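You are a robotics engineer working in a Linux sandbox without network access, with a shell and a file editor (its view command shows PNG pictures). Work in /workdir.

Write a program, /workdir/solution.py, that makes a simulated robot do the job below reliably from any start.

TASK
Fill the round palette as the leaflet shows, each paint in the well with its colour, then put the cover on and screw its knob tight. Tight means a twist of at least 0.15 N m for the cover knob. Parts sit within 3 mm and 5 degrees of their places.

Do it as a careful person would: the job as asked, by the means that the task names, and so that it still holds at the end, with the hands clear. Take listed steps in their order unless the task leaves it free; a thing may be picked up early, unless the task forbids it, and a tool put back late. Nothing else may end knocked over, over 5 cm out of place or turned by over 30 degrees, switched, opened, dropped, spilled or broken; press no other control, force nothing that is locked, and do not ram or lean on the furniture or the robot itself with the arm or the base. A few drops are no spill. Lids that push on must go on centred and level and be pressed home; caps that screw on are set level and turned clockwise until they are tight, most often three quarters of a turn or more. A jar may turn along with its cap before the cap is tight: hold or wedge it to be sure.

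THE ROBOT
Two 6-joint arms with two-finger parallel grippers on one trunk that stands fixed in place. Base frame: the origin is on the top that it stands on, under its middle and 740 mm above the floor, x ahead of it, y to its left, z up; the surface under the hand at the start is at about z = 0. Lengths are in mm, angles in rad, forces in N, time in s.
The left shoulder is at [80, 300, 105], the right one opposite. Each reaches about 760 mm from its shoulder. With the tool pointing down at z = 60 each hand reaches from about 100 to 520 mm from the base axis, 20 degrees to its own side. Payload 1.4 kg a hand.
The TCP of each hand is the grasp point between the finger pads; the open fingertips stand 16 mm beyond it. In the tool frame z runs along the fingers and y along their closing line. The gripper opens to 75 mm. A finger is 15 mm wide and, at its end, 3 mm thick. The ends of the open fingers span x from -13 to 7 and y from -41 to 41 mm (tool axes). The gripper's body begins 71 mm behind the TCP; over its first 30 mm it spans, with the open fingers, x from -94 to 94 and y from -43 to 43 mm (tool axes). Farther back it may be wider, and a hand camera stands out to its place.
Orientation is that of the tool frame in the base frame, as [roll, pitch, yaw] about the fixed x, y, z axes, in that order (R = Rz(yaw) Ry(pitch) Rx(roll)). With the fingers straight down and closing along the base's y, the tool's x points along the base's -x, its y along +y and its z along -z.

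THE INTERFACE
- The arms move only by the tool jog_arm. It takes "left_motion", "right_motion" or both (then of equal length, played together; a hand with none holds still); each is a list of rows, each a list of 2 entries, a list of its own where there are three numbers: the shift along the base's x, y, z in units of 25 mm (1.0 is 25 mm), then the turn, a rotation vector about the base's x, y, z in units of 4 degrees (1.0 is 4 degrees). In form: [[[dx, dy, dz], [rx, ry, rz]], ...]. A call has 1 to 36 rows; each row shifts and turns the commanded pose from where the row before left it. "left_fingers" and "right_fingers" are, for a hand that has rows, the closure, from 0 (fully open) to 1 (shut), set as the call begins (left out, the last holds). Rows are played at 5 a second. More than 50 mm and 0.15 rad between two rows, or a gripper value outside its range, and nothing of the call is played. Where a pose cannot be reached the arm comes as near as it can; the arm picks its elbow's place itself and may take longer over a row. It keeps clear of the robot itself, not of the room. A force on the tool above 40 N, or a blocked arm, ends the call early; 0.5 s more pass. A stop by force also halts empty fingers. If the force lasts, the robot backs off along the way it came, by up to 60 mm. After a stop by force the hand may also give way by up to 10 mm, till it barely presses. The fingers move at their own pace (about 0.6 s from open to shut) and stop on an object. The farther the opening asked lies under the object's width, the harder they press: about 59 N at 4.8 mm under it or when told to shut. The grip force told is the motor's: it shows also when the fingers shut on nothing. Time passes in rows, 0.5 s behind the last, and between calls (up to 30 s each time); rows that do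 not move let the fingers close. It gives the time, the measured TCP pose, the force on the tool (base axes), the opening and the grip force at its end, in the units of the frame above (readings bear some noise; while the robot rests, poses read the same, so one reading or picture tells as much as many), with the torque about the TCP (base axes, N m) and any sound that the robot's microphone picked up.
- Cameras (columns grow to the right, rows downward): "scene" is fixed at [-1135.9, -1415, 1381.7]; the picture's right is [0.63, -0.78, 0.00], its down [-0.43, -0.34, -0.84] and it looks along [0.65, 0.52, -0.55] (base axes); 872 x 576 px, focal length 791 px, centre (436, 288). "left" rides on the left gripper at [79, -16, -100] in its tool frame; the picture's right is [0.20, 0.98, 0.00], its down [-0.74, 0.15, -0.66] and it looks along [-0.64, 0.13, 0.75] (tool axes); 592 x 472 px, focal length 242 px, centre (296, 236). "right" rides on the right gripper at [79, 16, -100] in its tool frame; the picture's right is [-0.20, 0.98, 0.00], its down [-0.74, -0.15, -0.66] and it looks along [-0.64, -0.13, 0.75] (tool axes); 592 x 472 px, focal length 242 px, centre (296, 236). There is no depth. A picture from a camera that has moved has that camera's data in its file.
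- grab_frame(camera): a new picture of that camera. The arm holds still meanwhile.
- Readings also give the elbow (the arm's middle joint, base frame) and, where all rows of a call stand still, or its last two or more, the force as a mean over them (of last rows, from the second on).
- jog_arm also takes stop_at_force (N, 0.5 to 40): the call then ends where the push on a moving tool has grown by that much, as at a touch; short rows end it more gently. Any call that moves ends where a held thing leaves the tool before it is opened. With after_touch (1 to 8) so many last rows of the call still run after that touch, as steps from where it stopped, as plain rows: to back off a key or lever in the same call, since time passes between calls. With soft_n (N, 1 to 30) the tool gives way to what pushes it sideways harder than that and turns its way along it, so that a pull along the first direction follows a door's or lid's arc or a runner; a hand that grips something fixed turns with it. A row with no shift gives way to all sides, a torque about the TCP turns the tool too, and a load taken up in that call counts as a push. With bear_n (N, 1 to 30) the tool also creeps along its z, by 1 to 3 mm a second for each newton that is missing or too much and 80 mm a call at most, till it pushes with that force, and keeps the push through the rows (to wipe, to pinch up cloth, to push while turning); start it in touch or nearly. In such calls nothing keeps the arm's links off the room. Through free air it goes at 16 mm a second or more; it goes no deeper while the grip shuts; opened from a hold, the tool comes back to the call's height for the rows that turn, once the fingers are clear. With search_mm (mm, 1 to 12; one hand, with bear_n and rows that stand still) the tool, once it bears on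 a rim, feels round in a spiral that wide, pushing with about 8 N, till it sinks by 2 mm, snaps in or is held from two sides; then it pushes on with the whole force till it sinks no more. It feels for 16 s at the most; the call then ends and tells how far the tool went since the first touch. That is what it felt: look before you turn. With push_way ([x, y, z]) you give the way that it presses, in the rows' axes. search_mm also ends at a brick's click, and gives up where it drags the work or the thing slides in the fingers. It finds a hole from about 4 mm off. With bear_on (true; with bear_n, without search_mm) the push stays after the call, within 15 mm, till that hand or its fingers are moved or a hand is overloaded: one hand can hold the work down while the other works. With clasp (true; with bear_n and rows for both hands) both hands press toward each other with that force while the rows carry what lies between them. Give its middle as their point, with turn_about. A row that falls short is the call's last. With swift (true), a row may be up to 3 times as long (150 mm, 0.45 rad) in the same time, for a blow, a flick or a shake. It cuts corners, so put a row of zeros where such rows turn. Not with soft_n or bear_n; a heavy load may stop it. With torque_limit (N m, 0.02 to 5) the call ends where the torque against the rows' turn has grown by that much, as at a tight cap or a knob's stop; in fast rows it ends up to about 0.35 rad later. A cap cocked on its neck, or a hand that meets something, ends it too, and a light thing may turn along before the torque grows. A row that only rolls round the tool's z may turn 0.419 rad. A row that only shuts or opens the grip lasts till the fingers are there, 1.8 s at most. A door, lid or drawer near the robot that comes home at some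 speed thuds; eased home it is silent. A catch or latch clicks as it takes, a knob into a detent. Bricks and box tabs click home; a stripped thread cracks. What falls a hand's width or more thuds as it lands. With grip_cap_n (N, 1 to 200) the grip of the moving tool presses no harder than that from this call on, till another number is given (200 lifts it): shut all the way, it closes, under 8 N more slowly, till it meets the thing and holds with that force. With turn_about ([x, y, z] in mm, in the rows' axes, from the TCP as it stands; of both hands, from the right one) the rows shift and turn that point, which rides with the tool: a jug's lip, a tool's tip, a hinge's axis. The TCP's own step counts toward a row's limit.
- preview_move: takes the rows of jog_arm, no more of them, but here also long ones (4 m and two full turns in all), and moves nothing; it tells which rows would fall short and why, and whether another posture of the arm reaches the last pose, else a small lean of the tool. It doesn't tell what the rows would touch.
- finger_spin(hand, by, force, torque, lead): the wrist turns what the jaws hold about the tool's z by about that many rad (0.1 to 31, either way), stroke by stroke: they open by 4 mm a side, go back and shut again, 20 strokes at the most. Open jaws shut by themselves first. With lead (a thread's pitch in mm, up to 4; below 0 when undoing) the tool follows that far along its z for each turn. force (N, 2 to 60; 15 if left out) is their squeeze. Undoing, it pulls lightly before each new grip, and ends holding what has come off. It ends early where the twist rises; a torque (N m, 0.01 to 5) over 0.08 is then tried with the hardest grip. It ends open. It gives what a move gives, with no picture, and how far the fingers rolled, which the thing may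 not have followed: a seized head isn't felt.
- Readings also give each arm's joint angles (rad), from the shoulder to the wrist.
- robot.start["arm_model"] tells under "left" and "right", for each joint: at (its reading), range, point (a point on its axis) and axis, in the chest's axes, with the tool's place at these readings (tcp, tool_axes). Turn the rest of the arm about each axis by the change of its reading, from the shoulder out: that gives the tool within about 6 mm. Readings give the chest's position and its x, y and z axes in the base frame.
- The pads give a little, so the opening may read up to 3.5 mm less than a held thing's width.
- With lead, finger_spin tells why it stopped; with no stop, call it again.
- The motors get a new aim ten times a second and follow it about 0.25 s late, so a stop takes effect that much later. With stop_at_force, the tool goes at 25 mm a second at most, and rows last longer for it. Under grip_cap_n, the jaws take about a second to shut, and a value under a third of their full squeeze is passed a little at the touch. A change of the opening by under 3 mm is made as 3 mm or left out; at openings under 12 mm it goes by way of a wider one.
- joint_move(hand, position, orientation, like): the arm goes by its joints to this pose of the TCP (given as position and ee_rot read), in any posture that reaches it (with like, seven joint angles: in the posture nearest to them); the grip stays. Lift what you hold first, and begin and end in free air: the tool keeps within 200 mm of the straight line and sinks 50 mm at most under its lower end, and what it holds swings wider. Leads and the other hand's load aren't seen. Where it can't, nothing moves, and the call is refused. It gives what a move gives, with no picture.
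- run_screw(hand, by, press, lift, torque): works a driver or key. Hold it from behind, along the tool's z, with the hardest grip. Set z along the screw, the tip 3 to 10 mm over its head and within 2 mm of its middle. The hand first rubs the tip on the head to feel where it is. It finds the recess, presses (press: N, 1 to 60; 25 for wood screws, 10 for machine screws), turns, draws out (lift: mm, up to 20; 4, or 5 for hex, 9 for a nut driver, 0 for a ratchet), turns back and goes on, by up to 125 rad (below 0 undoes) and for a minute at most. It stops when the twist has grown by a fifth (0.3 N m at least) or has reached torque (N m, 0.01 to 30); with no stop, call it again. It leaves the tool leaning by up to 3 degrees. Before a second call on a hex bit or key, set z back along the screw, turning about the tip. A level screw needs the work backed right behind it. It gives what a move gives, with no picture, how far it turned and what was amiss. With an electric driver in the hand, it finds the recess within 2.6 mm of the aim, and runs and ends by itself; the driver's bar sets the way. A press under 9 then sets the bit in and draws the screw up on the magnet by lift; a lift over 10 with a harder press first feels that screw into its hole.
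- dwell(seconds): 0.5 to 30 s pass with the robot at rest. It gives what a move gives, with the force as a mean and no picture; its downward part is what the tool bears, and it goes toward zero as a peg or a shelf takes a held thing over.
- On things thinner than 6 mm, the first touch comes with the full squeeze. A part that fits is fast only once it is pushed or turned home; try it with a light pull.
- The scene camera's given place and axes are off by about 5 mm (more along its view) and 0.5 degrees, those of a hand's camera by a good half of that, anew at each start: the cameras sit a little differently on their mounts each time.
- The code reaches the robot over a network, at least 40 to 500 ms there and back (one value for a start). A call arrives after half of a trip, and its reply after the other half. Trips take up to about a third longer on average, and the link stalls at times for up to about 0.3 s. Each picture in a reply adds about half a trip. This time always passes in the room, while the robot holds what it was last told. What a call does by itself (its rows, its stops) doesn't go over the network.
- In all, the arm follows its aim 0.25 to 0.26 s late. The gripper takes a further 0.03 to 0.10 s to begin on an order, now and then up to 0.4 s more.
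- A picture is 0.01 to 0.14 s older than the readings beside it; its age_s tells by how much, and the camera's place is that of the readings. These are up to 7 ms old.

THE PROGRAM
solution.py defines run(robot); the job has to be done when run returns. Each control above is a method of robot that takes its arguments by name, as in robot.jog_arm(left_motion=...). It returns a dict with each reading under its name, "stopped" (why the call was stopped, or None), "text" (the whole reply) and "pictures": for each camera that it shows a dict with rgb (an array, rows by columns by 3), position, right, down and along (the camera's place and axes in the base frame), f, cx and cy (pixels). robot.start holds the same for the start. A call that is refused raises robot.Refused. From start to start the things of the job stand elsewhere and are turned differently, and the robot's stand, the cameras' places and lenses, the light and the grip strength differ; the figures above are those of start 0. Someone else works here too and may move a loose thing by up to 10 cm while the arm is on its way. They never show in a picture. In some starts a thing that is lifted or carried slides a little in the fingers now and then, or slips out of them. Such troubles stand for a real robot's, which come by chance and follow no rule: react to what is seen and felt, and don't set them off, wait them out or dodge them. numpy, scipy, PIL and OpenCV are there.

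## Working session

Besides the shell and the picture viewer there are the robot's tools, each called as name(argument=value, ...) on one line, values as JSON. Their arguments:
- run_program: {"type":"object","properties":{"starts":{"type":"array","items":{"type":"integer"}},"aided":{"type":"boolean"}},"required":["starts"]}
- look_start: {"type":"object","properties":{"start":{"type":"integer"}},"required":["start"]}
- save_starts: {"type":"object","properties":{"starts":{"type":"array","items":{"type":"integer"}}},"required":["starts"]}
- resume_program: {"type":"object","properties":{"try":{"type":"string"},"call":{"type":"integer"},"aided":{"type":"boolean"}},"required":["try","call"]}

Start 0 reads:
time: 0.0
left_position: [398.8, 295.0, 115.7]
left_ee_rot: [-3.131, -0.005, -3.138]
left_contact_force: [0.0, -0.3, 0.5]
left_moment: [-0.02, 0.0, -0.03]
left_grip_width: 75.0
left_gripper_force: 0.0
left_joint angles: [0.007, 0.438, 0.0, 1.326, 1.382, 1.56, 0.012]
left_elbow: [192.1, 299.0, 343.9]
right_position: [398.6, -294.9, 120.8]
right_ee_rot: [3.131, -0.019, 3.138]
right_contact_force: [-0.1, 0.4, -0.6]
right_moment: [-0.01, 0.0, -0.01]
right_grip_width: 75.0
right_gripper_force: 0.0
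right_joint angles: [0.009, 0.454, 0.0, 1.286, 1.421, 1.56, 0.01]
right_elbow: [196.0, -298.9, 342.1]
chest position: [0.0, 0.1, 104.9]
chest axes: [[1.0, 0.0, 0.0], [0.0, 1.0, 0.0], [0.0, 0.0, 1.0]]
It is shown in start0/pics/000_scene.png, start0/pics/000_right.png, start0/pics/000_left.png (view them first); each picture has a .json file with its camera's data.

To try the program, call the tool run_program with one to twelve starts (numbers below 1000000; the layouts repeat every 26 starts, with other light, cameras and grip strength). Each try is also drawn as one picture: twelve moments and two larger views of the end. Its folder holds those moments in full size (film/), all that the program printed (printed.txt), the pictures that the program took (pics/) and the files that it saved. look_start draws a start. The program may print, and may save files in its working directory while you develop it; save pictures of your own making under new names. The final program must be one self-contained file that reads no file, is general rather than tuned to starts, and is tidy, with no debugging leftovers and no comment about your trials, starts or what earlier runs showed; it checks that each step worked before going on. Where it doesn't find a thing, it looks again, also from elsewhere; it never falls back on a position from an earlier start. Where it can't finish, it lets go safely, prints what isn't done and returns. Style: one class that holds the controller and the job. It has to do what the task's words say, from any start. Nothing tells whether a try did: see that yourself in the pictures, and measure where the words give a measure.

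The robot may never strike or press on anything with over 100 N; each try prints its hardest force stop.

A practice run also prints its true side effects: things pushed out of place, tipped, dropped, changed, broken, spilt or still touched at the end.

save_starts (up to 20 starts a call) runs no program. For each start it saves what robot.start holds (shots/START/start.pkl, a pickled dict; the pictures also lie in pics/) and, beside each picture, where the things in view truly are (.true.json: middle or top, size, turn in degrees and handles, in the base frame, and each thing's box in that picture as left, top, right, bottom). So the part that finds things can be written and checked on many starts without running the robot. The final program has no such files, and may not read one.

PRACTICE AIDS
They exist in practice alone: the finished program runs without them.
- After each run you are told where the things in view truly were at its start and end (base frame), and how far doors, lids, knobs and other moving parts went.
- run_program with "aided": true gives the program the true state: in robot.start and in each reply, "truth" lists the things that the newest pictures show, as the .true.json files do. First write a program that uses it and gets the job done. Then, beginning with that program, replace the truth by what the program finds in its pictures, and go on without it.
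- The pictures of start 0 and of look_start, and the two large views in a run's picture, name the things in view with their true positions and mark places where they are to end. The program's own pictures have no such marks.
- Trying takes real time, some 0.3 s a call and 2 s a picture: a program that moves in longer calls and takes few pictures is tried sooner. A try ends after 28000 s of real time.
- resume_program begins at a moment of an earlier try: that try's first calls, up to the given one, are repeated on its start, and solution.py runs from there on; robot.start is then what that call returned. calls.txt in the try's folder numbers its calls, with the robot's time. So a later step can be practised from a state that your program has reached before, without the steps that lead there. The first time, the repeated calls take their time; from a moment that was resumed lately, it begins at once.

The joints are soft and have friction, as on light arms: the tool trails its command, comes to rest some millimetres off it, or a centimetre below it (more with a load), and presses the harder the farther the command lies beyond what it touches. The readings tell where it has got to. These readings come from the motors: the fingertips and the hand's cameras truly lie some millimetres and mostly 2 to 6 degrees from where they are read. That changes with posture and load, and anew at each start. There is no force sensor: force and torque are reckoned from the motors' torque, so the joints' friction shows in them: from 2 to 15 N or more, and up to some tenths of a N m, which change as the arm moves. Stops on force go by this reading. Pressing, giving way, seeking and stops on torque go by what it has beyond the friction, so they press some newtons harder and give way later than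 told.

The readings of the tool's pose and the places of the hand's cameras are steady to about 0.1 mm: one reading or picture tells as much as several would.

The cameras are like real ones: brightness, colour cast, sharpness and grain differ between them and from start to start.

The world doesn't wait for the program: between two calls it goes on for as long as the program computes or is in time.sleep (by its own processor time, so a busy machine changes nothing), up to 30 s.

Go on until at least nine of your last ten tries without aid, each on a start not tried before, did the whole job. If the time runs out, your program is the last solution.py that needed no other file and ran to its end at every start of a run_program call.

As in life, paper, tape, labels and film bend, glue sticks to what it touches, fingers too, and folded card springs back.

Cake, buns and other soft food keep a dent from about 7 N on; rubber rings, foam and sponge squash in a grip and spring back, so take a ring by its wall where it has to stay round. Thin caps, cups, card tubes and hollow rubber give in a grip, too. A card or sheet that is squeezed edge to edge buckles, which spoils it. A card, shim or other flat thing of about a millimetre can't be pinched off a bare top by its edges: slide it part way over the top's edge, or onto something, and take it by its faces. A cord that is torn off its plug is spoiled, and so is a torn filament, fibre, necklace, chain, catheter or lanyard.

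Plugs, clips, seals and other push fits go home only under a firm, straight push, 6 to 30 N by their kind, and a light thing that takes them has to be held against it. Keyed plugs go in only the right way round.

```bash
cd /workdir; ls -laR . | head -50; cat start0/pics/*.json; nproc; free -g; python3 -V
```

```text
.:
total 16
drwxr-xr-x  4 agent agent 4096 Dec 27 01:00 .
drwxr-xr-x 22 root  root  4096 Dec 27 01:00 ..
drwxr-xr-x  2 agent agent 4096 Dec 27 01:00 pics
drwxr-xr-x  3 agent agent 4096 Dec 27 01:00 start0

./pics:
total 8
drwxr-xr-x 2 agent agent 4096 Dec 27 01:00 .
drwxr-xr-x 4 agent agent 4096 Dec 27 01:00 ..

./start0:
total 12
drwxr-xr-x 3 agent agent 4096 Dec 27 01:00 .
drwxr-xr-x 4 agent agent 4096 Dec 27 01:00 ..
drwxr-xr-x 2 agent agent 4096 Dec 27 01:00 pics

./start0/pics:
total 1408
drwxr-xr-x 2 agent agent   4096 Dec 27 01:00 .
drwxr-xr-x 3 agent agent   4096 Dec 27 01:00 ..
-rw-r--r-- 1 agent agent    195 Jan  1  1970 000_left.json
-rw-r--r-- 1 agent agent 386924 Jan  1  1970 000_left.png
-rw-r--r-- 1 agent agent    197 Jan  1  1970 000_right.json
-rw-r--r-- 1 agent agent 390096 Jan  1  1970 000_right.png
-rw-r--r-- 1 agent agent    198 Jan  1  1970 000_scene.json
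-rw-r--r-- 1 agent agent 637155 Jan  1  1970 000_scene.png
{"position": [321.3, 279.4, 217.2], "right": [-0.2082, 0.9781, -0.0086], "down": [0.7415, 0.1636, 0.6507], "along": [0.6378, 0.129, -0.7593], "f": 242.5, "cx": 296.0, "cy": 236.0, "age_s": 0.044}{"position": [322.4, -279.6, 222.5], "right": [0.2046, 0.9789, 0.0073], "down": [0.7515, -0.1619, 0.6396], "along": [0.6272, -0.1253, -0.7686], "f": 242.5, "cx": 296.0, "cy": 236.0, "age_s": 0.037}{"position": [-1135.9, -1415.0, 1381.7], "right": [0.6269, -0.7791, 0.0], "down": [-0.4262, -0.3429, -0.8371], "along": [0.6522, 0.5248, -0.547], "f": 791.3, "cx": 436.0, "cy": 288.0, "age_s": 0.02}2
               total        used        free      shared  buff/cache   available
Mem:               3           0           3           0           0           3
Swap:              0           0           0
Python 3.13.15
```

View /workdir/start0/pics/000_scene.png

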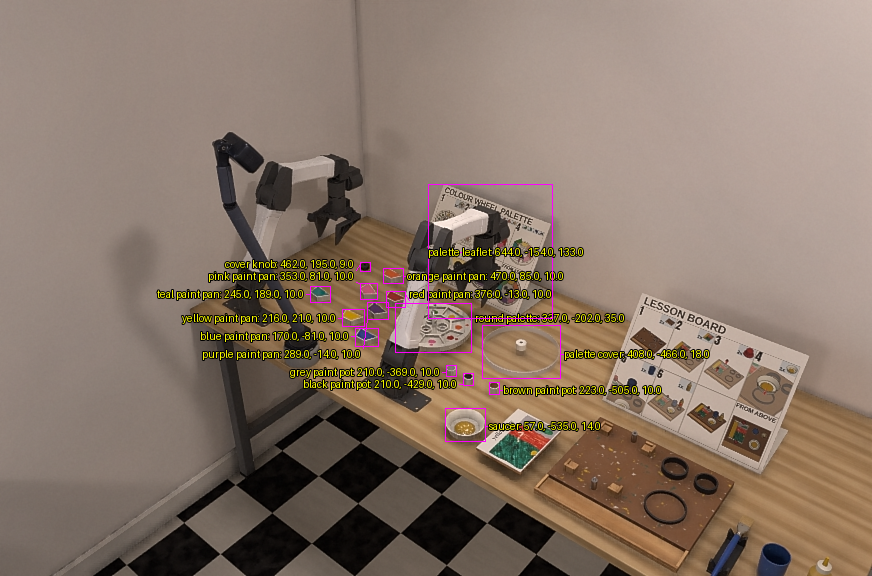

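View /workdir/start0/pics/000_right.png

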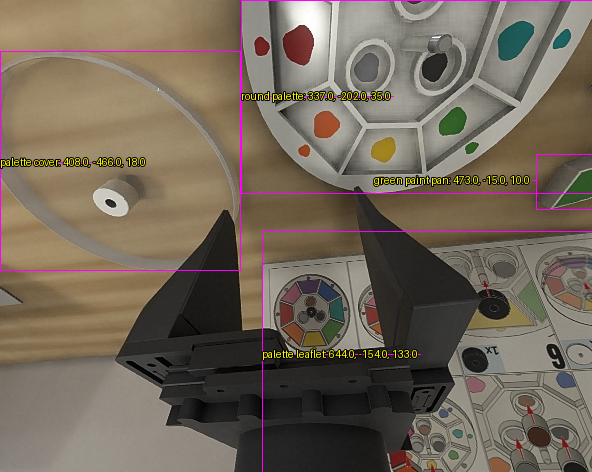

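View /workdir/start0/pics/000_left.png

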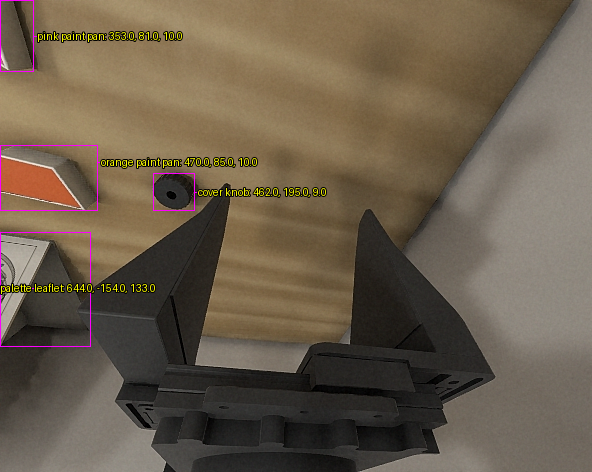

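save_starts(starts=[0,1,2,3,4,5,6,7,8,9,10,11,12])

```text
shots/0: start.pkl, pics/000_scene.true.json, pics/000_right.true.json, pics/000_left.true.json
shots/1: start.pkl, pics/000_scene.true.json, pics/000_right.true.json, pics/000_left.true.json
shots/2: start.pkl, pics/000_scene.true.json, pics/000_right.true.json, pics/000_left.true.json
shots/3: start.pkl, pics/000_scene.true.json, pics/000_right.true.json, pics/000_left.true.json
shots/4: start.pkl, pics/000_scene.true.json, pics/000_right.true.json, pics/000_left.true.json
shots/5: start.pkl, pics/000_scene.true.json, pics/000_right.true.json, pics/000_left.true.json
shots/6: start.pkl, pics/000_scene.true.json, pics/000_right.true.json, pics/000_left.true.json
shots/7: start.pkl, pics/000_scene.true.json, pics/000_right.true.json, pics/000_left.true.json
shots/8: start.pkl, pics/000_scene.true.json, pics/000_right.true.json, pics/000_left.true.json
shots/9: start.pkl, pics/000_scene.true.json, pics/000_right.true.json, pics/000_left.true.json
shots/10: start.pkl, pics/000_scene.true.json, pics/000_right.true.json, pics/000_left.true.json
shots/11: start.pkl, pics/000_scene.true.json, pics/000_right.true.json, pics/000_left.true.json
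shots/12: start.pkl, pics/000_scene.true.json, pics/000_right.true.json, pics/000_left.true.json
```

```bash
cd /workdir; ls -R shots/0; cat shots/0/pics/000_scene.true.json; echo; cat shots/0/pics/000_right.true.json; echo; python3 -c "
import pickle
d=pickle.load(open('shots/0/start.pkl','rb'))
for k,v in d.items():
    if k=='pictures':
        for c,p in v.items(): print(c,{a:(b.shape if a=='rgb' else b) for a,b in p.items()})
    else: print(k,':',v)
"
```

```text
shots/0:
pics
start.pkl

shots/0/pics:
000_left.json
000_left.png
000_left.true.json
000_right.json
000_right.png
000_right.true.json
000_scene.json
000_scene.png
000_scene.true.json
{"time_s": 0.0, "things": [{"name": "round palette", "centre": [337.0, -202.0, 35.0], "size": [226.0, 226.0, 70.0], "yaw": -99.0, "tilt": 0, "foot_top_z": [0.0, 70.0], "box": [395, 303, 471, 352]}, {"name": "blue paint pan", "centre": [170.0, -81.0, 10.0], "size": [39.0, 72.0, 20.0], "yaw": -1.0, "tilt": 0, "foot_top_z": [0.0, 20.0], "box": [355, 328, 378, 346]}, {"name": "red paint pan", "centre": [376.0, -13.0, 10.0], "size": [39.0, 72.0, 20.0], "yaw": -1.0, "tilt": 0, "foot_top_z": [0.0, 20.0], "box": [386, 291, 405, 307]}, {"name": "green paint pan", "centre": [473.0, -15.0, 10.0], "size": [39.0, 72.0, 20.0], "yaw": 12.0, "tilt": 0, "foot_top_z": [0.0, 20.0]}, {"name": "yellow paint pan", "centre": [216.0, 21.0, 10.0], "size": [39.0, 72.0, 20.0], "yaw": 1.0, "tilt": 0, "foot_top_z": [0.0, 20.0], "box": [342, 309, 364, 326]}, {"name": "purple paint pan", "centre": [289.0, -14.0, 10.0], "size": [39.0, 72.0, 20.0], "yaw": -13.0, "tilt": 0, "foot_top_z": [0.0, 20.0], "box": [367, 302, 388, 319]}, {"name": "orange paint pan", "centre": [470.0, 85.0, 10.0], "size": [39.0, 72.0, 20.0], "yaw": -5.0, "tilt": 0, "foot_top_z": [0.0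, 20.0], "box": [383, 268, 403, 283]}, {"name": "teal paint pan", "centre": [245.0, 189.0, 10.0], "size": [39.0, 72.0, 20.0], "yaw": -12.0, "tilt": 0, "foot_top_z": [0.0, 20.0], "box": [310, 286, 330, 302]}, {"name": "pink paint pan", "centre": [353.0, 81.0, 10.0], "size": [39.0, 72.0, 20.0], "yaw": -27.0, "tilt": 0, "foot_top_z": [0.0, 20.0], "box": [360, 283, 377, 299]}, {"name": "grey paint pot", "centre": [210.0, -369.0, 10.0], "size": [27.0, 27.0, 20.0], "yaw": -91.0, "tilt": 0, "foot_top_z": [0.0, 20.0], "box": [446, 365, 456, 376]}, {"name": "black paint pot", "centre": [210.0, -429.0, 10.0], "size": [27.0, 27.0, 20.0], "yaw": -61.0, "tilt": 0, "foot_top_z": [0.0, 20.0], "box": [463, 373, 473, 385]}, {"name": "brown paint pot", "centre": [223.0, -505.0, 10.0], "size": [27.0, 27.0, 20.0], "yaw": -103.0, "tilt": 0, "foot_top_z": [0.0, 20.0], "box": [489, 382, 499, 394]}, {"name": "palette cover", "centre": [408.0, -466.0, 18.0], "size": [222.0, 222.0, 37.0], "yaw": -92.0, "tilt": 0, "foot_top_z": [0.0, 37.0], "box": [482, 325, 560, 378]}, {"name": "cover knob", "centre": [462.0, 195.0, 9.0], "size": [32.0, 32.0, 17.0], "yaw": -96.0, "tilt": 0, "foot_top_z": [0.0, 17.0], "box": [360, 262, 370, 271]}, {"name": "palette leaflet", "centre": [644.0, -154.0, 133.0], "size": [420.0, 193.0, 265.0], "yaw": -92.0, "tilt": 0, "foot_top_z": [0.0, 265.0], "box": [428, 184, 552, 318]}, {"name": "saucer", "centre": [57.0, -535.0, 14.0], "size": [100.0, 100.0, 27.0], "yaw": -90.0, "tilt": 0, "foot_top_z": [0.0, 27.0], "box": [445, 408, 485, 441]}]}
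{"time_s": 0.0, "things": [{"name": "round palette", "centre": [337.0, -202.0, 35.0], "size": [226.0, 226.0, 70.0], "yaw": -99.0, "tilt": 0, "foot_top_z": [0.0, 70.0], "box": [241, 0, 592, 193]}, {"name": "blue paint pan", "centre": [170.0, -81.0, 10.0], "size": [39.0, 72.0, 20.0], "yaw": -1.0, "tilt": 0, "foot_top_z": [0.0, 20.0]}, {"name": "red paint pan", "centre": [376.0, -13.0, 10.0], "size": [39.0, 72.0, 20.0], "yaw": -1.0, "tilt": 0, "foot_top_z": [0.0, 20.0]}, {"name": "green paint pan", "centre": [473.0, -15.0, 10.0], "size": [39.0, 72.0, 20.0], "yaw": 12.0, "tilt": 0, "foot_top_z": [0.0, 20.0], "box": [536, 154, 592, 209]}, {"name": "yellow paint pan", "centre": [216.0, 21.0, 10.0], "size": [39.0, 72.0, 20.0], "yaw": 1.0, "tilt": 0, "foot_top_z": [0.0, 20.0]}, {"name": "purple paint pan", "centre": [289.0, -14.0, 10.0], "size": [39.0, 72.0, 20.0], "yaw": -13.0, "tilt": 0, "foot_top_z": [0.0, 20.0]}, {"name": "orange paint pan", "centre": [470.0, 85.0, 10.0], "size": [39.0, 72.0, 20.0], "yaw": -5.0, "tilt": 0, "foot_top_z": [0.0, 20.0]}, {"name": "teal paint pan", "centre": [245.0, 189.0, 10.0], "size": [39.0, 72.0, 20.0], "yaw": -12.0, "tilt": 0, "foot_top_z": [0.0, 20.0]}, {"name": "pink paint pan", "centre": [353.0, 81.0, 10.0], "size": [39.0, 72.0, 20.0], "yaw": -27.0, "tilt": 0, "foot_top_z": [0.0, 20.0]}, {"name": "grey paint pot", "centre": [210.0, -369.0, 10.0], "size": [27.0, 27.0, 20.0], "yaw": -91.0, "tilt": 0, "foot_top_z": [0.0, 20.0]}, {"name": "black paint pot", "centre": [210.0, -429.0, 10.0], "size": [27.0, 27.0, 20.0], "yaw": -61.0, "tilt": 0, "foot_top_z": [0.0, 20.0]}, {"name": "brown paint pot", "centre": [223.0, -505.0, 10.0], "size": [27.0, 27.0, 20.0], "yaw": -103.0, "tilt": 0, "foot_top_z": [0.0, 20.0]}, {"name": "palette cover", "centre":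 [408.0, -466.0, 18.0], "size": [222.0, 222.0, 37.0], "yaw": -92.0, "tilt": 0, "foot_top_z": [0.0, 37.0], "box": [0, 51, 240, 270]}, {"name": "cover knob", "centre": [462.0, 195.0, 9.0], "size": [32.0, 32.0, 17.0], "yaw": -96.0, "tilt": 0, "foot_top_z": [0.0, 17.0]}, {"name": "palette leaflet", "centre": [644.0, -154.0, 133.0], "size": [420.0, 193.0, 265.0], "yaw": -92.0, "tilt": 0, "foot_top_z": [0.0, 265.0], "box": [262, 231, 592, 472]}, {"name": "saucer", "centre": [57.0, -535.0, 14.0], "size": [100.0, 100.0, 27.0], "yaw": -90.0, "tilt": 0, "foot_top_z": [0.0, 27.0]}]}
stopped : None
text : time: 0.0
left_position: [398.8, 295.0, 115.7]
left_ee_rot: [-3.131, -0.005, -3.138]
left_contact_force: [0.0, -0.3, 0.5]
left_moment: [-0.02, 0.0, -0.03]
left_grip_width: 75.0
left_gripper_force: 0.0
left_joint angles: [0.007, 0.438, 0.0, 1.326, 1.382, 1.56, 0.012]
left_elbow: [192.1, 299.0, 343.9]
right_position: [398.6, -294.9, 120.8]
right_ee_rot: [3.131, -0.019, 3.138]
right_contact_force: [-0.1, 0.4, -0.6]
right_moment: [-0.01, 0.0, -0.01]
right_grip_width: 75.0
right_gripper_force: 0.0
right_joint angles: [0.009, 0.454, 0.0, 1.286, 1.421, 1.56, 0.01]
right_elbow: [196.0, -298.9, 342.1]
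chest position: [0.0, 0.1, 104.9]
chest axes: [[1.0, 0.0, 0.0], [0.0, 1.0, 0.0], [0.0, 0.0, 1.0]]
time : 0.0
left_position : [398.8, 295.0, 115.7]
left_ee_rot : [-3.131, -0.005, -3.138]
left_contact_force : [0.0, -0.3, 0.5]
left_moment : [-0.02, 0.0, -0.03]
left_grip_width : 75.0
left_gripper_force : 0.0
left_joint angles : [0.007, 0.438, 0.0, 1.326, 1.382, 1.56, 0.012]
left_elbow : [192.1, 299.0, 343.9]
right_position : [398.6, -294.9, 120.8]
right_ee_rot : [3.131, -0.019, 3.138]
right_contact_force : [-0.1, 0.4, -0.6]
right_moment : [-0.01, 0.0, -0.01]
right_grip_width : 75.0
right_gripper_force : 0.0
right_joint angles : [0.009, 0.454, 0.0, 1.286, 1.421, 1.56, 0.01]
right_elbow : [196.0, -298.9, 342.1]
chest position : [0.0, 0.1, 104.9]
chest axes : [[1.0, 0.0, 0.0], [0.0, 1.0, 0.0], [0.0, 0.0, 1.0]]
scene {'position': array([-1135.9, -1415. ,  1381.7]), 'right': array([ 0.6269, -0.7791,  0.    ]), 'down': array([-0.4262, -0.3429, -0.8371]), 'along': array([ 0.6522,  0.5248, -0.547 ]), 'f': 791.3, 'cx': 436.0, 'cy': 288.0, 'age_s': 0.02, 'rgb': (576, 872, 3)}
right {'position': array([ 322.4, -279.6,  222.5]), 'right': array([0.2046, 0.9789, 0.0073]), 'down': array([ 0.7515, -0.1619,  0.6396]), 'along': array([ 0.6272, -0.1253, -0.7686]), 'f': 242.5, 'cx': 296.0, 'cy': 236.0, 'age_s': 0.037, 'rgb': (472, 592, 3)}
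left {'position': array([321.3, 279.4, 217.2]), 'right': array([-0.2082,  0.9781, -0.0086]), 'down': array([0.7415, 0.1636, 0.6507]), 'along': array([ 0.6378,  0.129 , -0.7593]), 'f': 242.5, 'cx': 296.0, 'cy': 236.0, 'age_s': 0.044, 'rgb': (472, 592, 3)}
arm_model : {'left': {'at': [0.00785, 0.43773, 0.0, 1.3268, 1.3816, 1.55945, 0.01169], 'range': [[-2.58309, 3.01942], [-1.53589, 2.05949], [0.0, 0.0], [0.03491, 3.05433], [-1.53589, 1.53589], [0.03491, 3.10669], [-2.05949, 2.05949]], 'point': [[60.0, 300.0, -40.9], [80.0, 299.8, 0.0], [80.0, 299.8, 0.0], [191.9, 298.9, 239.1], [443.9, 297.0, 250.8], [483.0, 296.7, 176.7], [443.4, 296.6, 141.5]], 'axis': [[0.0, 0.0, -1.0], [0.0078, 1.0, 0.0], [0.0, 0.0, 0.0], [0.0078, 1.0, 0.0], [0.0078, 1.0, 0.0], [1.0, -0.0078, -0.0046], [0.0047, 0.0113, 0.9999]], 'slides': [False, False, False, False, False, False, False], 'tcp': [398.8, 294.9, 10.8], 'tool_axes': [[-1.0, -0.0038, 0.0047], [-0.0039, 0.9999, -0.0112], [-0.0047, -0.0113, -0.9999]]}, 'right': {'at': [0.00838, 0.45344, 0.0, 1.28666, 1.42087, 1.55998, 0.01117], 'range': [[-2.58309, 3.01942], [-1.53589, 2.05949], [0.0, 0.0], [0.03491, 3.05433], [-1.53589, 1.53589], [0.03491, 3.10669], [-2.05949, 2.05949]], 'point': [[60.0, -300.0, -40.9], [80.0, -299.8, 0.0], [80.0, -299.8, 0.0], [195.7, -298.8, 237.4], [447.2, -296.7, 255.2], [485.3, -296.4, 180.5], [445.1, -296.4, 145.9]], 'axis': [[0.0, 0.0, 1.0], [-0.0083, 1.0, 0.0], [0.0, 0.0, 0.0], [-0.0083, 1.0, 0.0], [-0.0083, 1.0, 0.0], [-0.9998, -0.0083, 0.0193], [-0.0194, 0.0106, -0.9998]], 'slides': [False, False, False, False, False, False, False], 'tcp': [398.6, -294.9, 15.8], 'tool_axes': [[-0.9998, 0.0028, 0.0194], [0.003, 0.9999, 0.0105], [-0.0194, 0.0106, -0.9998]]}}
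```

save_starts(starts=[13,14,15,16,17,18,19,20,21,22,23,24,25])

```text
shots/13: start.pkl, pics/000_scene.true.json, pics/000_right.true.json, pics/000_left.true.json
shots/14: start.pkl, pics/000_scene.true.json, pics/000_right.true.json, pics/000_left.true.json
shots/15: start.pkl, pics/000_scene.true.json, pics/000_right.true.json, pics/000_left.true.json
shots/16: start.pkl, pics/000_scene.true.json, pics/000_right.true.json, pics/000_left.true.json
shots/17: start.pkl, pics/000_scene.true.json, pics/000_right.true.json, pics/000_left.true.json
shots/18: start.pkl, pics/000_scene.true.json, pics/000_right.true.json, pics/000_left.true.json
shots/19: start.pkl, pics/000_scene.true.json, pics/000_right.true.json, pics/000_left.true.json
shots/20: start.pkl, pics/000_scene.true.json, pics/000_right.true.json, pics/000_left.true.json
shots/21: start.pkl, pics/000_scene.true.json, pics/000_right.true.json, pics/000_left.true.json
shots/22: start.pkl, pics/000_scene.true.json, pics/000_right.true.json, pics/000_left.true.json
shots/23: start.pkl, pics/000_scene.true.json, pics/000_right.true.json, pics/000_left.true.json
shots/24: start.pkl, pics/000_scene.true.json, pics/000_right.true.json, pics/000_left.true.json
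shots/25: start.pkl, pics/000_scene.true.json, pics/000_right.true.json, pics/000_left.true.json
```

```bash
cd /workdir; python3 -c "
import json,pickle
for s in range(26):
    t=json.load(open(f'shots/{s}/pics/000_scene.true.json'))['things']
    d=pickle.load(open(f'shots/{s}/start.pkl','rb'))
    print(s, 'L',d['left_position'],'R',d['right_position'], 'cam',d['pictures']['scene']['position'], d['pictures']['scene']['f'],d['pictures']['left']['f'], d['pictures']['left']['rgb'].shape)
    print('   ', '; '.join(f\"{x['name'].replace(' paint','')} {x['centre'][0]:.0f},{x['centre'][1]:.0f},{x['centre'][2]:.0f} y{x['yaw']:.0f} {[int(v) for v in x['size']]}\" for x in t))
"
```

```text
0 L [398.8, 295.0, 115.7] R [398.6, -294.9, 120.8] cam [-1135.9 -1415.   1381.7] 791.3 242.5 (472, 592, 3)
    round palette 337,-202,35 y-99 [226, 226, 70]; blue pan 170,-81,10 y-1 [39, 72, 20]; red pan 376,-13,10 y-1 [39, 72, 20]; green pan 473,-15,10 y12 [39, 72, 20]; yellow pan 216,21,10 y1 [39, 72, 20]; purple pan 289,-14,10 y-13 [39, 72, 20]; orange pan 470,85,10 y-5 [39, 72, 20]; teal pan 245,189,10 y-12 [39, 72, 20]; pink pan 353,81,10 y-27 [39, 72, 20]; grey pot 210,-369,10 y-91 [27, 27, 20]; black pot 210,-429,10 y-61 [27, 27, 20]; brown pot 223,-505,10 y-103 [27, 27, 20]; palette cover 408,-466,18 y-92 [222, 222, 37]; cover knob 462,195,9 y-96 [32, 32, 17]; palette leaflet 644,-154,133 y-92 [420, 193, 265]; saucer 57,-535,14 y-90 [100, 100, 27]
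1 L [398.3, 294.4, 125.6] R [396.5, -295.1, 128.2] cam [ -750.8 -1104.5  1268.9] 791.3 242.5 (472, 592, 3)
    round palette 316,-147,35 y-95 [226, 226, 70]; blue pan 129,-43,10 y-32 [39, 72, 20]; red pan 313,29,10 y7 [39, 72, 20]; green pan 435,30,10 y4 [39, 72, 20]; yellow pan 127,96,10 y44 [39, 72, 20]; purple pan 209,126,10 y6 [39, 72, 20]; orange pan 412,131,10 y-3 [39, 72, 20]; teal pan 228,239,10 y-9 [39, 72, 20]; pink pan 328,157,10 y3 [39, 72, 20]; black pot 200,-339,10 y-98 [27, 27, 20]; brown pot 185,-411,10 y-94 [27, 27, 20]; palette cover 352,-462,18 y-91 [222, 222, 37]; cover knob 396,213,9 y-99 [32, 32, 17]; palette leaflet 594,-156,133 y-91 [420, 193, 265]; saucer 7,-485,14 y-90 [100, 100, 27]
2 L [396.8, 294.8, 115.5] R [398.2, -294.3, 120.9] cam [-200.4 -936.2  496.5] 791.3 242.5 (472, 592, 3)
    round palette 353,-192,35 y-92 [226, 226, 70]; red pan 376,-18,10 y-6 [39, 72, 20]; green pan 446,-22,10 y-4 [39, 72, 20]; yellow pan 221,81,10 y-9 [39, 72, 20]; orange pan 475,72,10 y-21 [39, 72, 20]; teal pan 317,182,10 y12 [39, 72, 20]; pink pan 404,162,10 y-4 [39, 72, 20]; grey pot 239,-361,10 y-81 [27, 27, 20]; black pot 176,-288,10 y-113 [27, 27, 20]; brown pot 131,-413,10 y-84 [27, 27, 20]; palette cover 400,-471,18 y-92 [222, 222, 37]; cover knob 539,117,9 y-87 [32, 32, 17]; palette leaflet 644,-207,133 y-90 [420, 193, 265]; saucer 57,-535,14 y-90 [100, 100, 27]
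3 L [396.8, 295.0, 115.7] R [398.1, -295.0, 120.6] cam [   34.2 -1053.1   506.3] 791.3 242.5 (472, 592, 3)
    round palette 322,-160,35 y-86 [226, 226, 70]; blue pan 255,26,10 y-24 [39, 72, 20]; red pan 346,19,10 y2 [39, 72, 20]; green pan 448,20,10 y3 [39, 72, 20]; purple pan 322,117,10 y1 [39, 72, 20]; orange pan 430,109,10 y2 [39, 72, 20]; teal pan 262,228,10 y18 [39, 72, 20]; pink pan 362,237,10 y11 [39, 72, 20]; grey pot 117,-196,10 y-119 [27, 27, 20]; black pot 199,-339,10 y-116 [27, 27, 20]; brown pot 154,-391,10 y-109 [27, 27, 20]; palette cover 361,-461,18 y-90 [222, 222, 37]; cover knob 504,187,9 y-119 [32, 32, 17]; palette leaflet 594,-165,133 y-89 [420, 193, 265]; saucer 7,-485,14 y-90 [100, 100, 27]
4 L [396.1, 295.4, 115.7] R [398.5, -294.1, 121.0] cam [  55.  -251.6 1145. ] 612.7 242.5 (472, 592, 3)
    round palette 396,-194,35 y-86 [226, 226, 70]; blue pan 297,-15,10 y-12 [39, 72, 20]; red pan 399,-16,10 y4 [39, 72, 20]; green pan 473,-15,10 y12 [39, 72, 20]; yellow pan 208,82,10 y-16 [39, 72, 20]; purple pan 385,77,10 y6 [39, 72, 20]; orange pan 513,83,10 y-37 [39, 72, 20]; teal pan 308,106,10 y-20 [39, 72, 20]; pink pan 333,204,10 y13 [39, 72, 20]; grey pot 200,-250,10 y-65 [27, 27, 20]; black pot 144,-399,10 y-69 [27, 27, 20]; brown pot 215,-507,10 y-58 [27, 27, 20]; palette cover 407,-466,18 y-88 [222, 222, 37]; cover knob 444,202,9 y-89 [32, 32, 17]; palette leaflet 641,-209,133 y-91 [420, 193, 265]; saucer 57,-535,14 y-90 [100, 100, 27]
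5 L [398.9, 294.8, 119.2] R [399.1, -294.4, 124.3] cam [-219.4 -381.6 1472.8] 791.3 242.5 (472, 592, 3)
    round palette 260,-113,35 y-87 [226, 226, 70]; blue pan 90,-15,10 y-18 [39, 72, 20]; red pan 164,63,10 y-9 [39, 72, 20]; green pan 375,77,10 y25 [39, 72, 20]; yellow pan 233,65,10 y0 [39, 72, 20]; purple pan 232,170,10 y-2 [39, 72, 20]; orange pan 340,173,10 y-13 [39, 72, 20]; teal pan 173,159,10 y3 [39, 72, 20]; pink pan 188,271,10 y-33 [39, 72, 20]; grey pot 61,-174,10 y-73 [27, 27, 20]; brown pot 123,-372,10 y-114 [27, 27, 20]; palette cover 360,-401,18 y-72 [222, 222, 37]; cover knob 406,295,9 y-72 [32, 32, 17]; palette leaflet 526,9,133 y-89 [420, 193, 265]
6 L [399.8, 294.8, 113.4] R [398.1, -295.3, 120.4] cam [ -576.5 -1220.6  1239.8] 791.3 242.5 (472, 592, 3)
    round palette 365,-207,35 y-90 [226, 226, 70]; blue pan 169,-78,10 y-17 [39, 72, 20]; red pan 302,-26,10 y2 [39, 72, 20]; green pan 411,-36,10 y49 [39, 72, 20]; yellow pan 214,98,10 y42 [39, 72, 20]; purple pan 343,75,10 y-2 [39, 72, 20]; orange pan 506,79,10 y7 [39, 72, 20]; teal pan 266,205,10 y-11 [39, 72, 20]; pink pan 415,146,10 y2 [39, 72, 20]; grey pot 226,-364,10 y-64 [27, 27, 20]; black pot 168,-408,10 y-85 [27, 27, 20]; brown pot 216,-465,10 y-55 [27, 27, 20]; palette cover 393,-468,18 y-89 [222, 222, 37]; cover knob 355,213,9 y-62 [32, 32, 17]; palette leaflet 638,-200,133 y-90 [420, 193, 265]; saucer 57,-535,14 y-90 [100, 100, 27]
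7 L [400.0, 294.1, 113.6] R [397.9, -294.9, 120.9] cam [ -228.2 -1066.5  1571.8] 791.3 242.5 (472, 592, 3)
    round palette 401,-211,35 y-91 [226, 226, 70]; blue pan 224,-87,10 y-30 [39, 72, 20]; red pan 386,-40,10 y-2 [39, 72, 20]; green pan 503,-18,10 y23 [39, 72, 20]; yellow pan 199,65,10 y-10 [39, 72, 20]; purple pan 309,43,10 y4 [39, 72, 20]; orange pan 482,87,10 y-13 [39, 72, 20]; teal pan 264,142,10 y-2 [39, 72, 20]; pink pan 401,161,10 y-20 [39, 72, 20]; grey pot 234,-310,10 y-77 [27, 27, 20]; black pot 162,-325,10 y-79 [27, 27, 20]; brown pot 228,-381,10 y-101 [27, 27, 20]; palette cover 412,-496,18 y-94 [222, 222, 37]; cover knob 568,64,9 y-61 [32, 32, 17]; palette leaflet 648,-254,133 y-90 [420, 193, 265]; saucer 57,-535,14 y-90 [100, 100, 27]
8 L [392.5, 294.9, 121.2] R [389.1, -219.9, 124.4] cam [-245.2  434.9  918.5] 772.5 242.5 (472, 592, 3)
    round palette 246,-48,35 y-95 [226, 226, 70]; blue pan 68,110,10 y-23 [39, 72, 20]; red pan 260,127,10 y-3 [39, 72, 20]; green pan 323,135,10 y12 [39, 72, 20]; yellow pan 129,218,10 y15 [39, 72, 20]; purple pan 252,217,10 y6 [39, 72, 20]; orange pan 398,219,10 y11 [39, 72, 20]; teal pan 171,339,10 y7 [39, 72, 20]; pink pan 242,312,10 y-11 [39, 72, 20]; grey pot 76,-100,10 y-112 [27, 27, 20]; black pot 55,-153,10 y-61 [27, 27, 20]; brown pot -33,-248,10 y-84 [27, 27, 20]; palette cover 256,-314,18 y-89 [222, 222, 37]; cover knob 332,304,9 y-92 [32, 32, 17]; palette leaflet 488,-50,133 y-90 [420, 193, 265]
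9 L [397.3, 294.7, 114.9] R [399.8, -294.9, 119.6] cam [ -189.1 -1041.8   376.5] 753.9 242.5 (472, 592, 3)
    round palette 369,-203,35 y-95 [226, 226, 70]; red pan 397,-14,10 y0 [39, 72, 20]; green pan 473,-15,10 y12 [39, 72, 20]; yellow pan 309,28,10 y21 [39, 72, 20]; purple pan 385,77,10 y6 [39, 72, 20]; orange pan 457,90,10 y-18 [39, 72, 20]; pink pan 344,176,10 y-31 [39, 72, 20]; grey pot 149,-234,10 y-109 [27, 27, 20]; black pot 231,-398,10 y-52 [27, 27, 20]; brown pot 243,-515,10 y-121 [27, 27, 20]; palette cover 418,-467,18 y-93 [222, 222, 37]; cover knob 487,188,9 y-65 [32, 32, 17]; palette leaflet 650,-170,133 y-90 [420, 193, 265]; saucer 57,-535,14 y-90 [100, 100, 27]
10 L [395.6, 294.3, 116.2] R [398.3, -294.5, 121.2] cam [ -146.2 -1048.2   362.9] 791.3 242.5 (472, 592, 3)
    round palette 341,-213,35 y-93 [226, 226, 70]; blue pan 237,-24,10 y-33 [39, 72, 20]; red pan 321,-28,10 y10 [39, 72, 20]; green pan 408,-42,10 y0 [39, 72, 20]; yellow pan 277,74,10 y3 [39, 72, 20]; purple pan 402,72,10 y15 [39, 72, 20]; orange pan 464,-34,10 y0 [39, 72, 20]; pink pan 401,187,10 y6 [39, 72, 20]; grey pot 195,-374,10 y-103 [27, 27, 20]; black pot 242,-396,10 y-97 [27, 27, 20]; brown pot 146,-460,10 y-92 [27, 27, 20]; palette cover 413,-486,18 y-89 [222, 222, 37]; cover knob 468,140,9 y-69 [32, 32, 17]; palette leaflet 647,-170,133 y-90 [420, 193, 265]; saucer 57,-535,14 y-90 [100, 100, 27]
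11 L [397.0, 294.7, 115.5] R [194.1, -628.7, 117.1] cam [  26.6   30.4 1131. ] 765.8 242.5 (472, 592, 3)
    round palette 337,-202,35 y-100 [226, 226, 70]; blue pan 323,-14,10 y0 [39, 72, 20]; red pan 380,-15,10 y4 [39, 72, 20]; green pan 493,-16,10 y9 [39, 72, 20]; yellow pan 207,35,10 y8 [39, 72, 20]; purple pan 372,76,10 y6 [39, 72, 20]; orange pan 458,90,10 y5 [39, 72, 20]; teal pan 209,153,10 y-24 [39, 72, 20]; pink pan 345,192,10 y5 [39, 72, 20]; grey pot 226,-378,10 y-92 [27, 27, 20]; black pot 226,-430,10 y-117 [27, 27, 20]; brown pot 167,-434,10 y-107 [27, 27, 20]; palette cover 415,-507,18 y-90 [222, 222, 37]; cover knob 467,221,9 y-121 [32, 32, 17]; unfinished study 82,-680,33 y-90 [127, 178, 9]; saucer 57,-535,14 y-90 [100, 100, 27]
12 L [397.0, 294.5, 110.0] R [398.8, -294.3, 119.6] cam [-164.4 -355.5 1401.7] 791.3 242.5 (472, 592, 3)
    round palette 389,-221,35 y-89 [226, 226, 70]; blue pan 192,-89,10 y-31 [39, 72, 20]; red pan 360,-47,10 y-17 [39, 72, 20]; green pan 468,-39,10 y12 [39, 72, 20]; yellow pan 225,44,10 y28 [39, 72, 20]; purple pan 384,75,10 y18 [39, 72, 20]; orange pan 505,69,10 y19 [39, 72, 20]; teal pan 299,175,10 y-5 [39, 72, 20]; pink pan 396,180,10 y17 [39, 72, 20]; grey pot 236,-378,10 y-124 [27, 27, 20]; black pot 176,-363,10 y-71 [27, 27, 20]; brown pot 163,-459,10 y-105 [27, 27, 20]; palette cover 412,-465,18 y-90 [222, 222, 37]; cover knob 570,102,9 y-78 [32, 32, 17]; palette leaflet 638,-200,133 y-90 [420, 193, 265]; saucer 57,-535,14 y-90 [100, 100, 27]
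13 L [398.3, 293.8, 126.8] R [398.5, -294.9, 122.5] cam [-116.3 -184.8 1481.9] 791.3 242.5 (472, 592, 3)
    round palette 341,-200,35 y-95 [226, 226, 70]; blue pan 284,-17,10 y-16 [39, 72, 20]; red pan 408,-21,10 y4 [39, 72, 20]; green pan 474,-21,10 y13 [39, 72, 20]; yellow pan 200,60,10 y21 [39, 72, 20]; purple pan 363,72,10 y4 [39, 72, 20]; orange pan 546,79,10 y-27 [39, 72, 20]; teal pan 294,147,10 y8 [39, 72, 20]; pink pan 387,198,10 y-5 [39, 72, 20]; grey pot 125,-238,10 y-71 [27, 27, 20]; black pot 264,-405,10 y-101 [27, 27, 20]; brown pot 172,-415,10 y-100 [27, 27, 20]; palette cover 414,-454,18 y-90 [222, 222, 37]; cover knob 426,64,9 y-58 [32, 32, 17]; palette leaflet 646,-233,133 y-91 [420, 193, 265]; saucer 57,-535,14 y-90 [100, 100, 27]
14 L [395.3, 294.6, 115.6] R [398.7, -294.1, 120.6] cam [-196.2 -305.3 1434.6] 791.3 242.5 (472, 592, 3)
    round palette 359,-185,35 y-91 [226, 226, 70]; blue pan 191,-109,10 y12 [39, 72, 20]; red pan 385,-15,10 y1 [39, 72, 20]; green pan 495,-18,10 y-5 [39, 72, 20]; yellow pan 320,31,10 y7 [39, 72, 20]; purple pan 383,77,10 y2 [39, 72, 20]; orange pan 512,92,10 y-24 [39, 72, 20]; teal pan 264,166,10 y-45 [39, 72, 20]; pink pan 412,196,10 y-3 [39, 72, 20]; grey pot 184,-371,10 y-107 [27, 27, 20]; black pot 216,-423,10 y-97 [27, 27, 20]; brown pot 227,-528,10 y-64 [27, 27, 20]; palette cover 404,-485,18 y-86 [222, 222, 37]; cover knob 566,181,9 y-60 [32, 32, 17]; palette leaflet 646,-208,133 y-89 [420, 193, 265]; saucer 57,-535,14 y-90 [100, 100, 27]
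15 L [397.3, 295.4, 116.3] R [398.7, -294.8, 120.9] cam [  58.9  166.  1149.6] 791.3 242.5 (472, 592, 3)
    round palette 364,-205,35 y-97 [226, 226, 70]; blue pan 313,-23,10 y-10 [39, 72, 20]; red pan 385,-15,10 y1 [39, 72, 20]; green pan 460,-25,10 y8 [39, 72, 20]; yellow pan 243,18,10 y15 [39, 72, 20]; purple pan 385,77,10 y6 [39, 72, 20]; orange pan 473,80,10 y-4 [39, 72, 20]; teal pan 279,119,10 y-18 [39, 72, 20]; pink pan 408,182,10 y-1 [39, 72, 20]; grey pot 137,-238,10 y-122 [27, 27, 20]; black pot 251,-380,10 y-66 [27, 27, 20]; brown pot 154,-356,10 y-116 [27, 27, 20]; palette cover 479,-460,18 y-92 [222, 222, 37]; cover knob 509,177,9 y-118 [32, 32, 17]; palette leaflet 627,-110,133 y-89 [420, 193, 265]; saucer 57,-535,14 y-90 [100, 100, 27]
16 L [398.6, 294.4, 114.3] R [191.7, -628.5, 117.5] cam [-382.  -934.2 1095.6] 791.3 242.5 (472, 592, 3)
    round palette 350,-210,35 y-83 [226, 226, 70]; blue pan 258,-29,10 y-3 [39, 72, 20]; red pan 318,-25,10 y6 [39, 72, 20]; green pan 430,-27,10 y11 [39, 72, 20]; yellow pan 273,75,10 y50 [39, 72, 20]; purple pan 355,75,10 y5 [39, 72, 20]; orange pan 476,91,10 y-3 [39, 72, 20]; teal pan 269,187,10 y14 [39, 72, 20]; pink pan 382,216,10 y-5 [39, 72, 20]; grey pot 229,-376,10 y-126 [27, 27, 20]; black pot 154,-331,10 y-60 [27, 27, 20]; brown pot 188,-442,10 y-91 [27, 27, 20]; palette cover 453,-500,18 y-94 [222, 222, 37]; cover knob 539,161,9 y-92 [32, 32, 17]; unfinished study 82,-680,33 y-90 [127, 178, 9]; saucer 57,-535,14 y-90 [100, 100, 27]
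17 L [396.9, 294.7, 116.7] R [398.7, -295.3, 120.9] cam [  16.6 -209.7 1168.8] 680.7 242.5 (472, 592, 3)
    round palette 296,-154,35 y-100 [226, 226, 70]; blue pan 181,41,10 y10 [39, 72, 20]; red pan 307,35,10 y4 [39, 72, 20]; green pan 401,34,10 y14 [39, 72, 20]; yellow pan 247,127,10 y11 [39, 72, 20]; purple pan 335,127,10 y6 [39, 72, 20]; orange pan 398,148,10 y-5 [39, 72, 20]; teal pan 171,242,10 y15 [39, 72, 20]; pink pan 296,246,10 y-31 [39, 72, 20]; grey pot 135,-243,10 y-94 [27, 27, 20]; brown pot 200,-437,10 y-95 [27, 27, 20]; palette cover 368,-456,18 y-83 [222, 222, 37]; cover knob 459,206,9 y-89 [32, 32, 17]; palette leaflet 572,-54,133 y-89 [420, 193, 265]
18 L [399.6, 294.5, 109.4] R [400.1, -294.5, 120.1] cam [ -78.2 -331.8 1059.4] 633.8 242.5 (472, 592, 3)
    round palette 333,-149,35 y-89 [226, 226, 70]; blue pan 258,23,10 y-3 [39, 72, 20]; red pan 343,33,10 y-19 [39, 72, 20]; green pan 476,32,10 y28 [39, 72, 20]; yellow pan 183,103,10 y10 [39, 72, 20]; purple pan 264,125,10 y-1 [39, 72, 20]; orange pan 442,148,10 y-5 [39, 72, 20]; teal pan 253,263,10 y-22 [39, 72, 20]; pink pan 332,237,10 y10 [39, 72, 20]; grey pot 150,-214,10 y-107 [27, 27, 20]; black pot 146,-375,10 y-70 [27, 27, 20]; palette cover 348,-405,18 y-88 [222, 222, 37]; cover knob 519,137,9 y-92 [32, 32, 17]; palette leaflet 593,-242,133 y-91 [420, 193, 265]
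19 L [393.5, 294.3, 116.0] R [399.3, -294.7, 120.8] cam [ -194.3 -1342.9   439.3] 791.3 242.5 (472, 592, 3)
    round palette 361,-212,35 y-92 [226, 226, 70]; blue pan 279,-28,10 y-16 [39, 72, 20]; red pan 382,-20,10 y13 [39, 72, 20]; green pan 500,-42,10 y9 [39, 72, 20]; purple pan 383,75,10 y8 [39, 72, 20]; orange pan 450,94,10 y1 [39, 72, 20]; pink pan 264,139,10 y4 [39, 72, 20]; grey pot 222,-381,10 y-88 [27, 27, 20]; black pot 210,-307,10 y-60 [27, 27, 20]; brown pot 156,-478,10 y-89 [27, 27, 20]; palette cover 410,-462,18 y-90 [222, 222, 37]; cover knob 563,107,9 y-98 [32, 32, 17]; palette leaflet 639,-200,133 y-91 [420, 193, 265]; saucer 57,-535,14 y-90 [100, 100, 27]
20 L [398.2, 295.4, 125.4] R [396.6, -295.4, 127.0] cam [ -265.9 -1054.2  1568.1] 791.3 242.5 (472, 592, 3)
    round palette 324,-202,35 y-83 [226, 226, 70]; blue pan 278,-18,10 y-13 [39, 72, 20]; green pan 480,-18,10 y-4 [39, 72, 20]; yellow pan 214,81,10 y33 [39, 72, 20]; purple pan 390,75,10 y-1 [39, 72, 20]; orange pan 491,87,10 y14 [39, 72, 20]; teal pan 277,177,10 y9 [39, 72, 20]; pink pan 375,214,10 y-30 [39, 72, 20]; grey pot 218,-373,10 y-76 [27, 27, 20]; black pot 210,-421,10 y-99 [27, 27, 20]; brown pot 237,-503,10 y-106 [27, 27, 20]; palette cover 404,-482,18 y-96 [222, 222, 37]; cover knob 558,168,9 y-101 [32, 32, 17]; palette leaflet 644,-168,133 y-88 [420, 193, 265]; saucer 57,-535,14 y-90 [100, 100, 27]
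21 L [398.0, 295.0, 108.9] R [398.9, -294.5, 124.2] cam [ -79.2 -189.5 1140.5] 791.3 242.5 (472, 592, 3)
    round palette 364,-207,35 y-97 [226, 226, 70]; blue pan 291,-17,10 y13 [39, 72, 20]; red pan 400,-18,10 y-9 [39, 72, 20]; green pan 481,-30,10 y-3 [39, 72, 20]; yellow pan 207,46,10 y42 [39, 72, 20]; purple pan 401,73,10 y2 [39, 72, 20]; orange pan 467,82,10 y-13 [39, 72, 20]; teal pan 307,214,10 y-35 [39, 72, 20]; pink pan 314,96,10 y1 [39, 72, 20]; grey pot 234,-377,10 y-78 [27, 27, 20]; brown pot 218,-440,10 y-103 [27, 27, 20]; palette cover 412,-515,18 y-79 [222, 222, 37]; cover knob 470,193,9 y-99 [32, 32, 17]; palette leaflet 633,-116,133 y-93 [420, 193, 265]; saucer 57,-535,14 y-90 [100, 100, 27]
22 L [398.9, 294.8, 108.5] R [398.7, -295.5, 120.7] cam [ -89.7 -218.1 1425.5] 791.3 242.5 (472, 592, 3)
    round palette 329,-189,35 y-90 [226, 226, 70]; blue pan 243,-20,10 y-13 [39, 72, 20]; red pan 402,-25,10 y-1 [39, 72, 20]; green pan 486,-47,10 y-8 [39, 72, 20]; yellow pan 312,40,10 y2 [39, 72, 20]; purple pan 385,77,10 y6 [39, 72, 20]; orange pan 508,95,10 y-20 [39, 72, 20]; teal pan 177,139,10 y4 [39, 72, 20]; pink pan 367,174,10 y11 [39, 72, 20]; grey pot 257,-374,10 y-102 [27, 27, 20]; black pot 194,-411,10 y-117 [27, 27, 20]; brown pot 258,-507,10 y-82 [27, 27, 20]; palette cover 402,-466,18 y-89 [222, 222, 37]; cover knob 587,101,9 y-110 [32, 32, 17]; palette leaflet 638,-200,133 y-90 [420, 193, 265]; saucer 57,-535,14 y-90 [100, 100, 27]
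23 L [397.9, 295.1, 115.9] R [398.9, -294.7, 120.2] cam [ -260.6 -1302.2   420.2] 791.3 242.5 (472, 592, 3)
    round palette 385,-196,35 y-87 [226, 226, 70]; blue pan 187,-142,10 y-37 [39, 72, 20]; red pan 363,-21,10 y14 [39, 72, 20]; green pan 426,-14,10 y-3 [39, 72, 20]; yellow pan 252,7,10 y39 [39, 72, 20]; purple pan 385,77,10 y6 [39, 72, 20]; orange pan 490,-24,10 y0 [39, 72, 20]; teal pan 216,180,10 y-45 [39, 72, 20]; pink pan 348,184,10 y-20 [39, 72, 20]; grey pot 223,-319,10 y-74 [27, 27, 20]; black pot 151,-331,10 y-75 [27, 27, 20]; brown pot 190,-470,10 y-122 [27, 27, 20]; palette cover 405,-460,18 y-89 [222, 222, 37]; cover knob 589,54,9 y-69 [32, 32, 17]; palette leaflet 638,-204,133 y-90 [420, 193, 265]; saucer 57,-535,14 y-90 [100, 100, 27]
24 L [395.6, 294.5, 123.3] R [396.9, -294.6, 122.4] cam [ -92.5 -323.2 1455.5] 791.3 242.5 (472, 592, 3)
    round palette 388,-202,35 y-97 [226, 226, 70]; blue pan 227,2,10 y-13 [39, 72, 20]; red pan 307,-23,10 y11 [39, 72, 20]; green pan 504,-20,10 y1 [39, 72, 20]; yellow pan 298,70,10 y2 [39, 72, 20]; purple pan 383,24,10 y25 [39, 72, 20]; orange pan 477,82,10 y-29 [39, 72, 20]; teal pan 223,190,10 y19 [39, 72, 20]; pink pan 396,213,10 y2 [39, 72, 20]; grey pot 224,-338,10 y-60 [27, 27, 20]; black pot 255,-411,10 y-73 [27, 27, 20]; brown pot 146,-416,10 y-86 [27, 27, 20]; palette cover 419,-462,18 y-89 [222, 222, 37]; cover knob 532,172,9 y-74 [32, 32, 17]; palette leaflet 652,-233,133 y-90 [420, 193, 265]; saucer 57,-535,14 y-90 [100, 100, 27]
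25 L [398.4, 294.7, 123.4] R [394.5, -294.9, 128.1] cam [-105.5 -277.1 1438.7] 791.3 242.5 (472, 592, 3)
    round palette 380,-191,35 y-92 [226, 226, 70]; blue pan 211,-33,10 y17 [39, 72, 20]; red pan 385,-15,10 y1 [39, 72, 20]; green pan 448,-20,10 y7 [39, 72, 20]; yellow pan 299,4,10 y29 [39, 72, 20]; purple pan 385,77,10 y6 [39, 72, 20]; orange pan 516,78,10 y-10 [39, 72, 20]; teal pan 163,147,10 y13 [39, 72, 20]; pink pan 342,182,10 y-6 [39, 72, 20]; grey pot 234,-259,10 y-93 [27, 27, 20]; black pot 204,-338,10 y-73 [27, 27, 20]; brown pot 146,-406,10 y-94 [27, 27, 20]; palette cover 401,-444,18 y-87 [222, 222, 37]; cover knob 483,207,9 y-114 [32, 32, 17]; palette leaflet 644,-194,133 y-92 [420, 193, 265]; saucer 57,-535,14 y-90 [100, 100, 27]
```

```bash
cd /workdir; mkdir -p tmp; python3 -c "
from PIL import Image
import numpy as np
for k,ss in enumerate([[4,5,8,11],[12,13,15,17],[18,21,2,3]]):
    W=Image.new('RGB',(872*2,576*2))
    for i,s in enumerate(ss):
        W.paste(Image.open(f'shots/{s}/pics/000_scene.png'),(872*(i%2),576*(i//2)))
    W.save(f'tmp/sc{k}.png')
"
```

```text
(no output)
```

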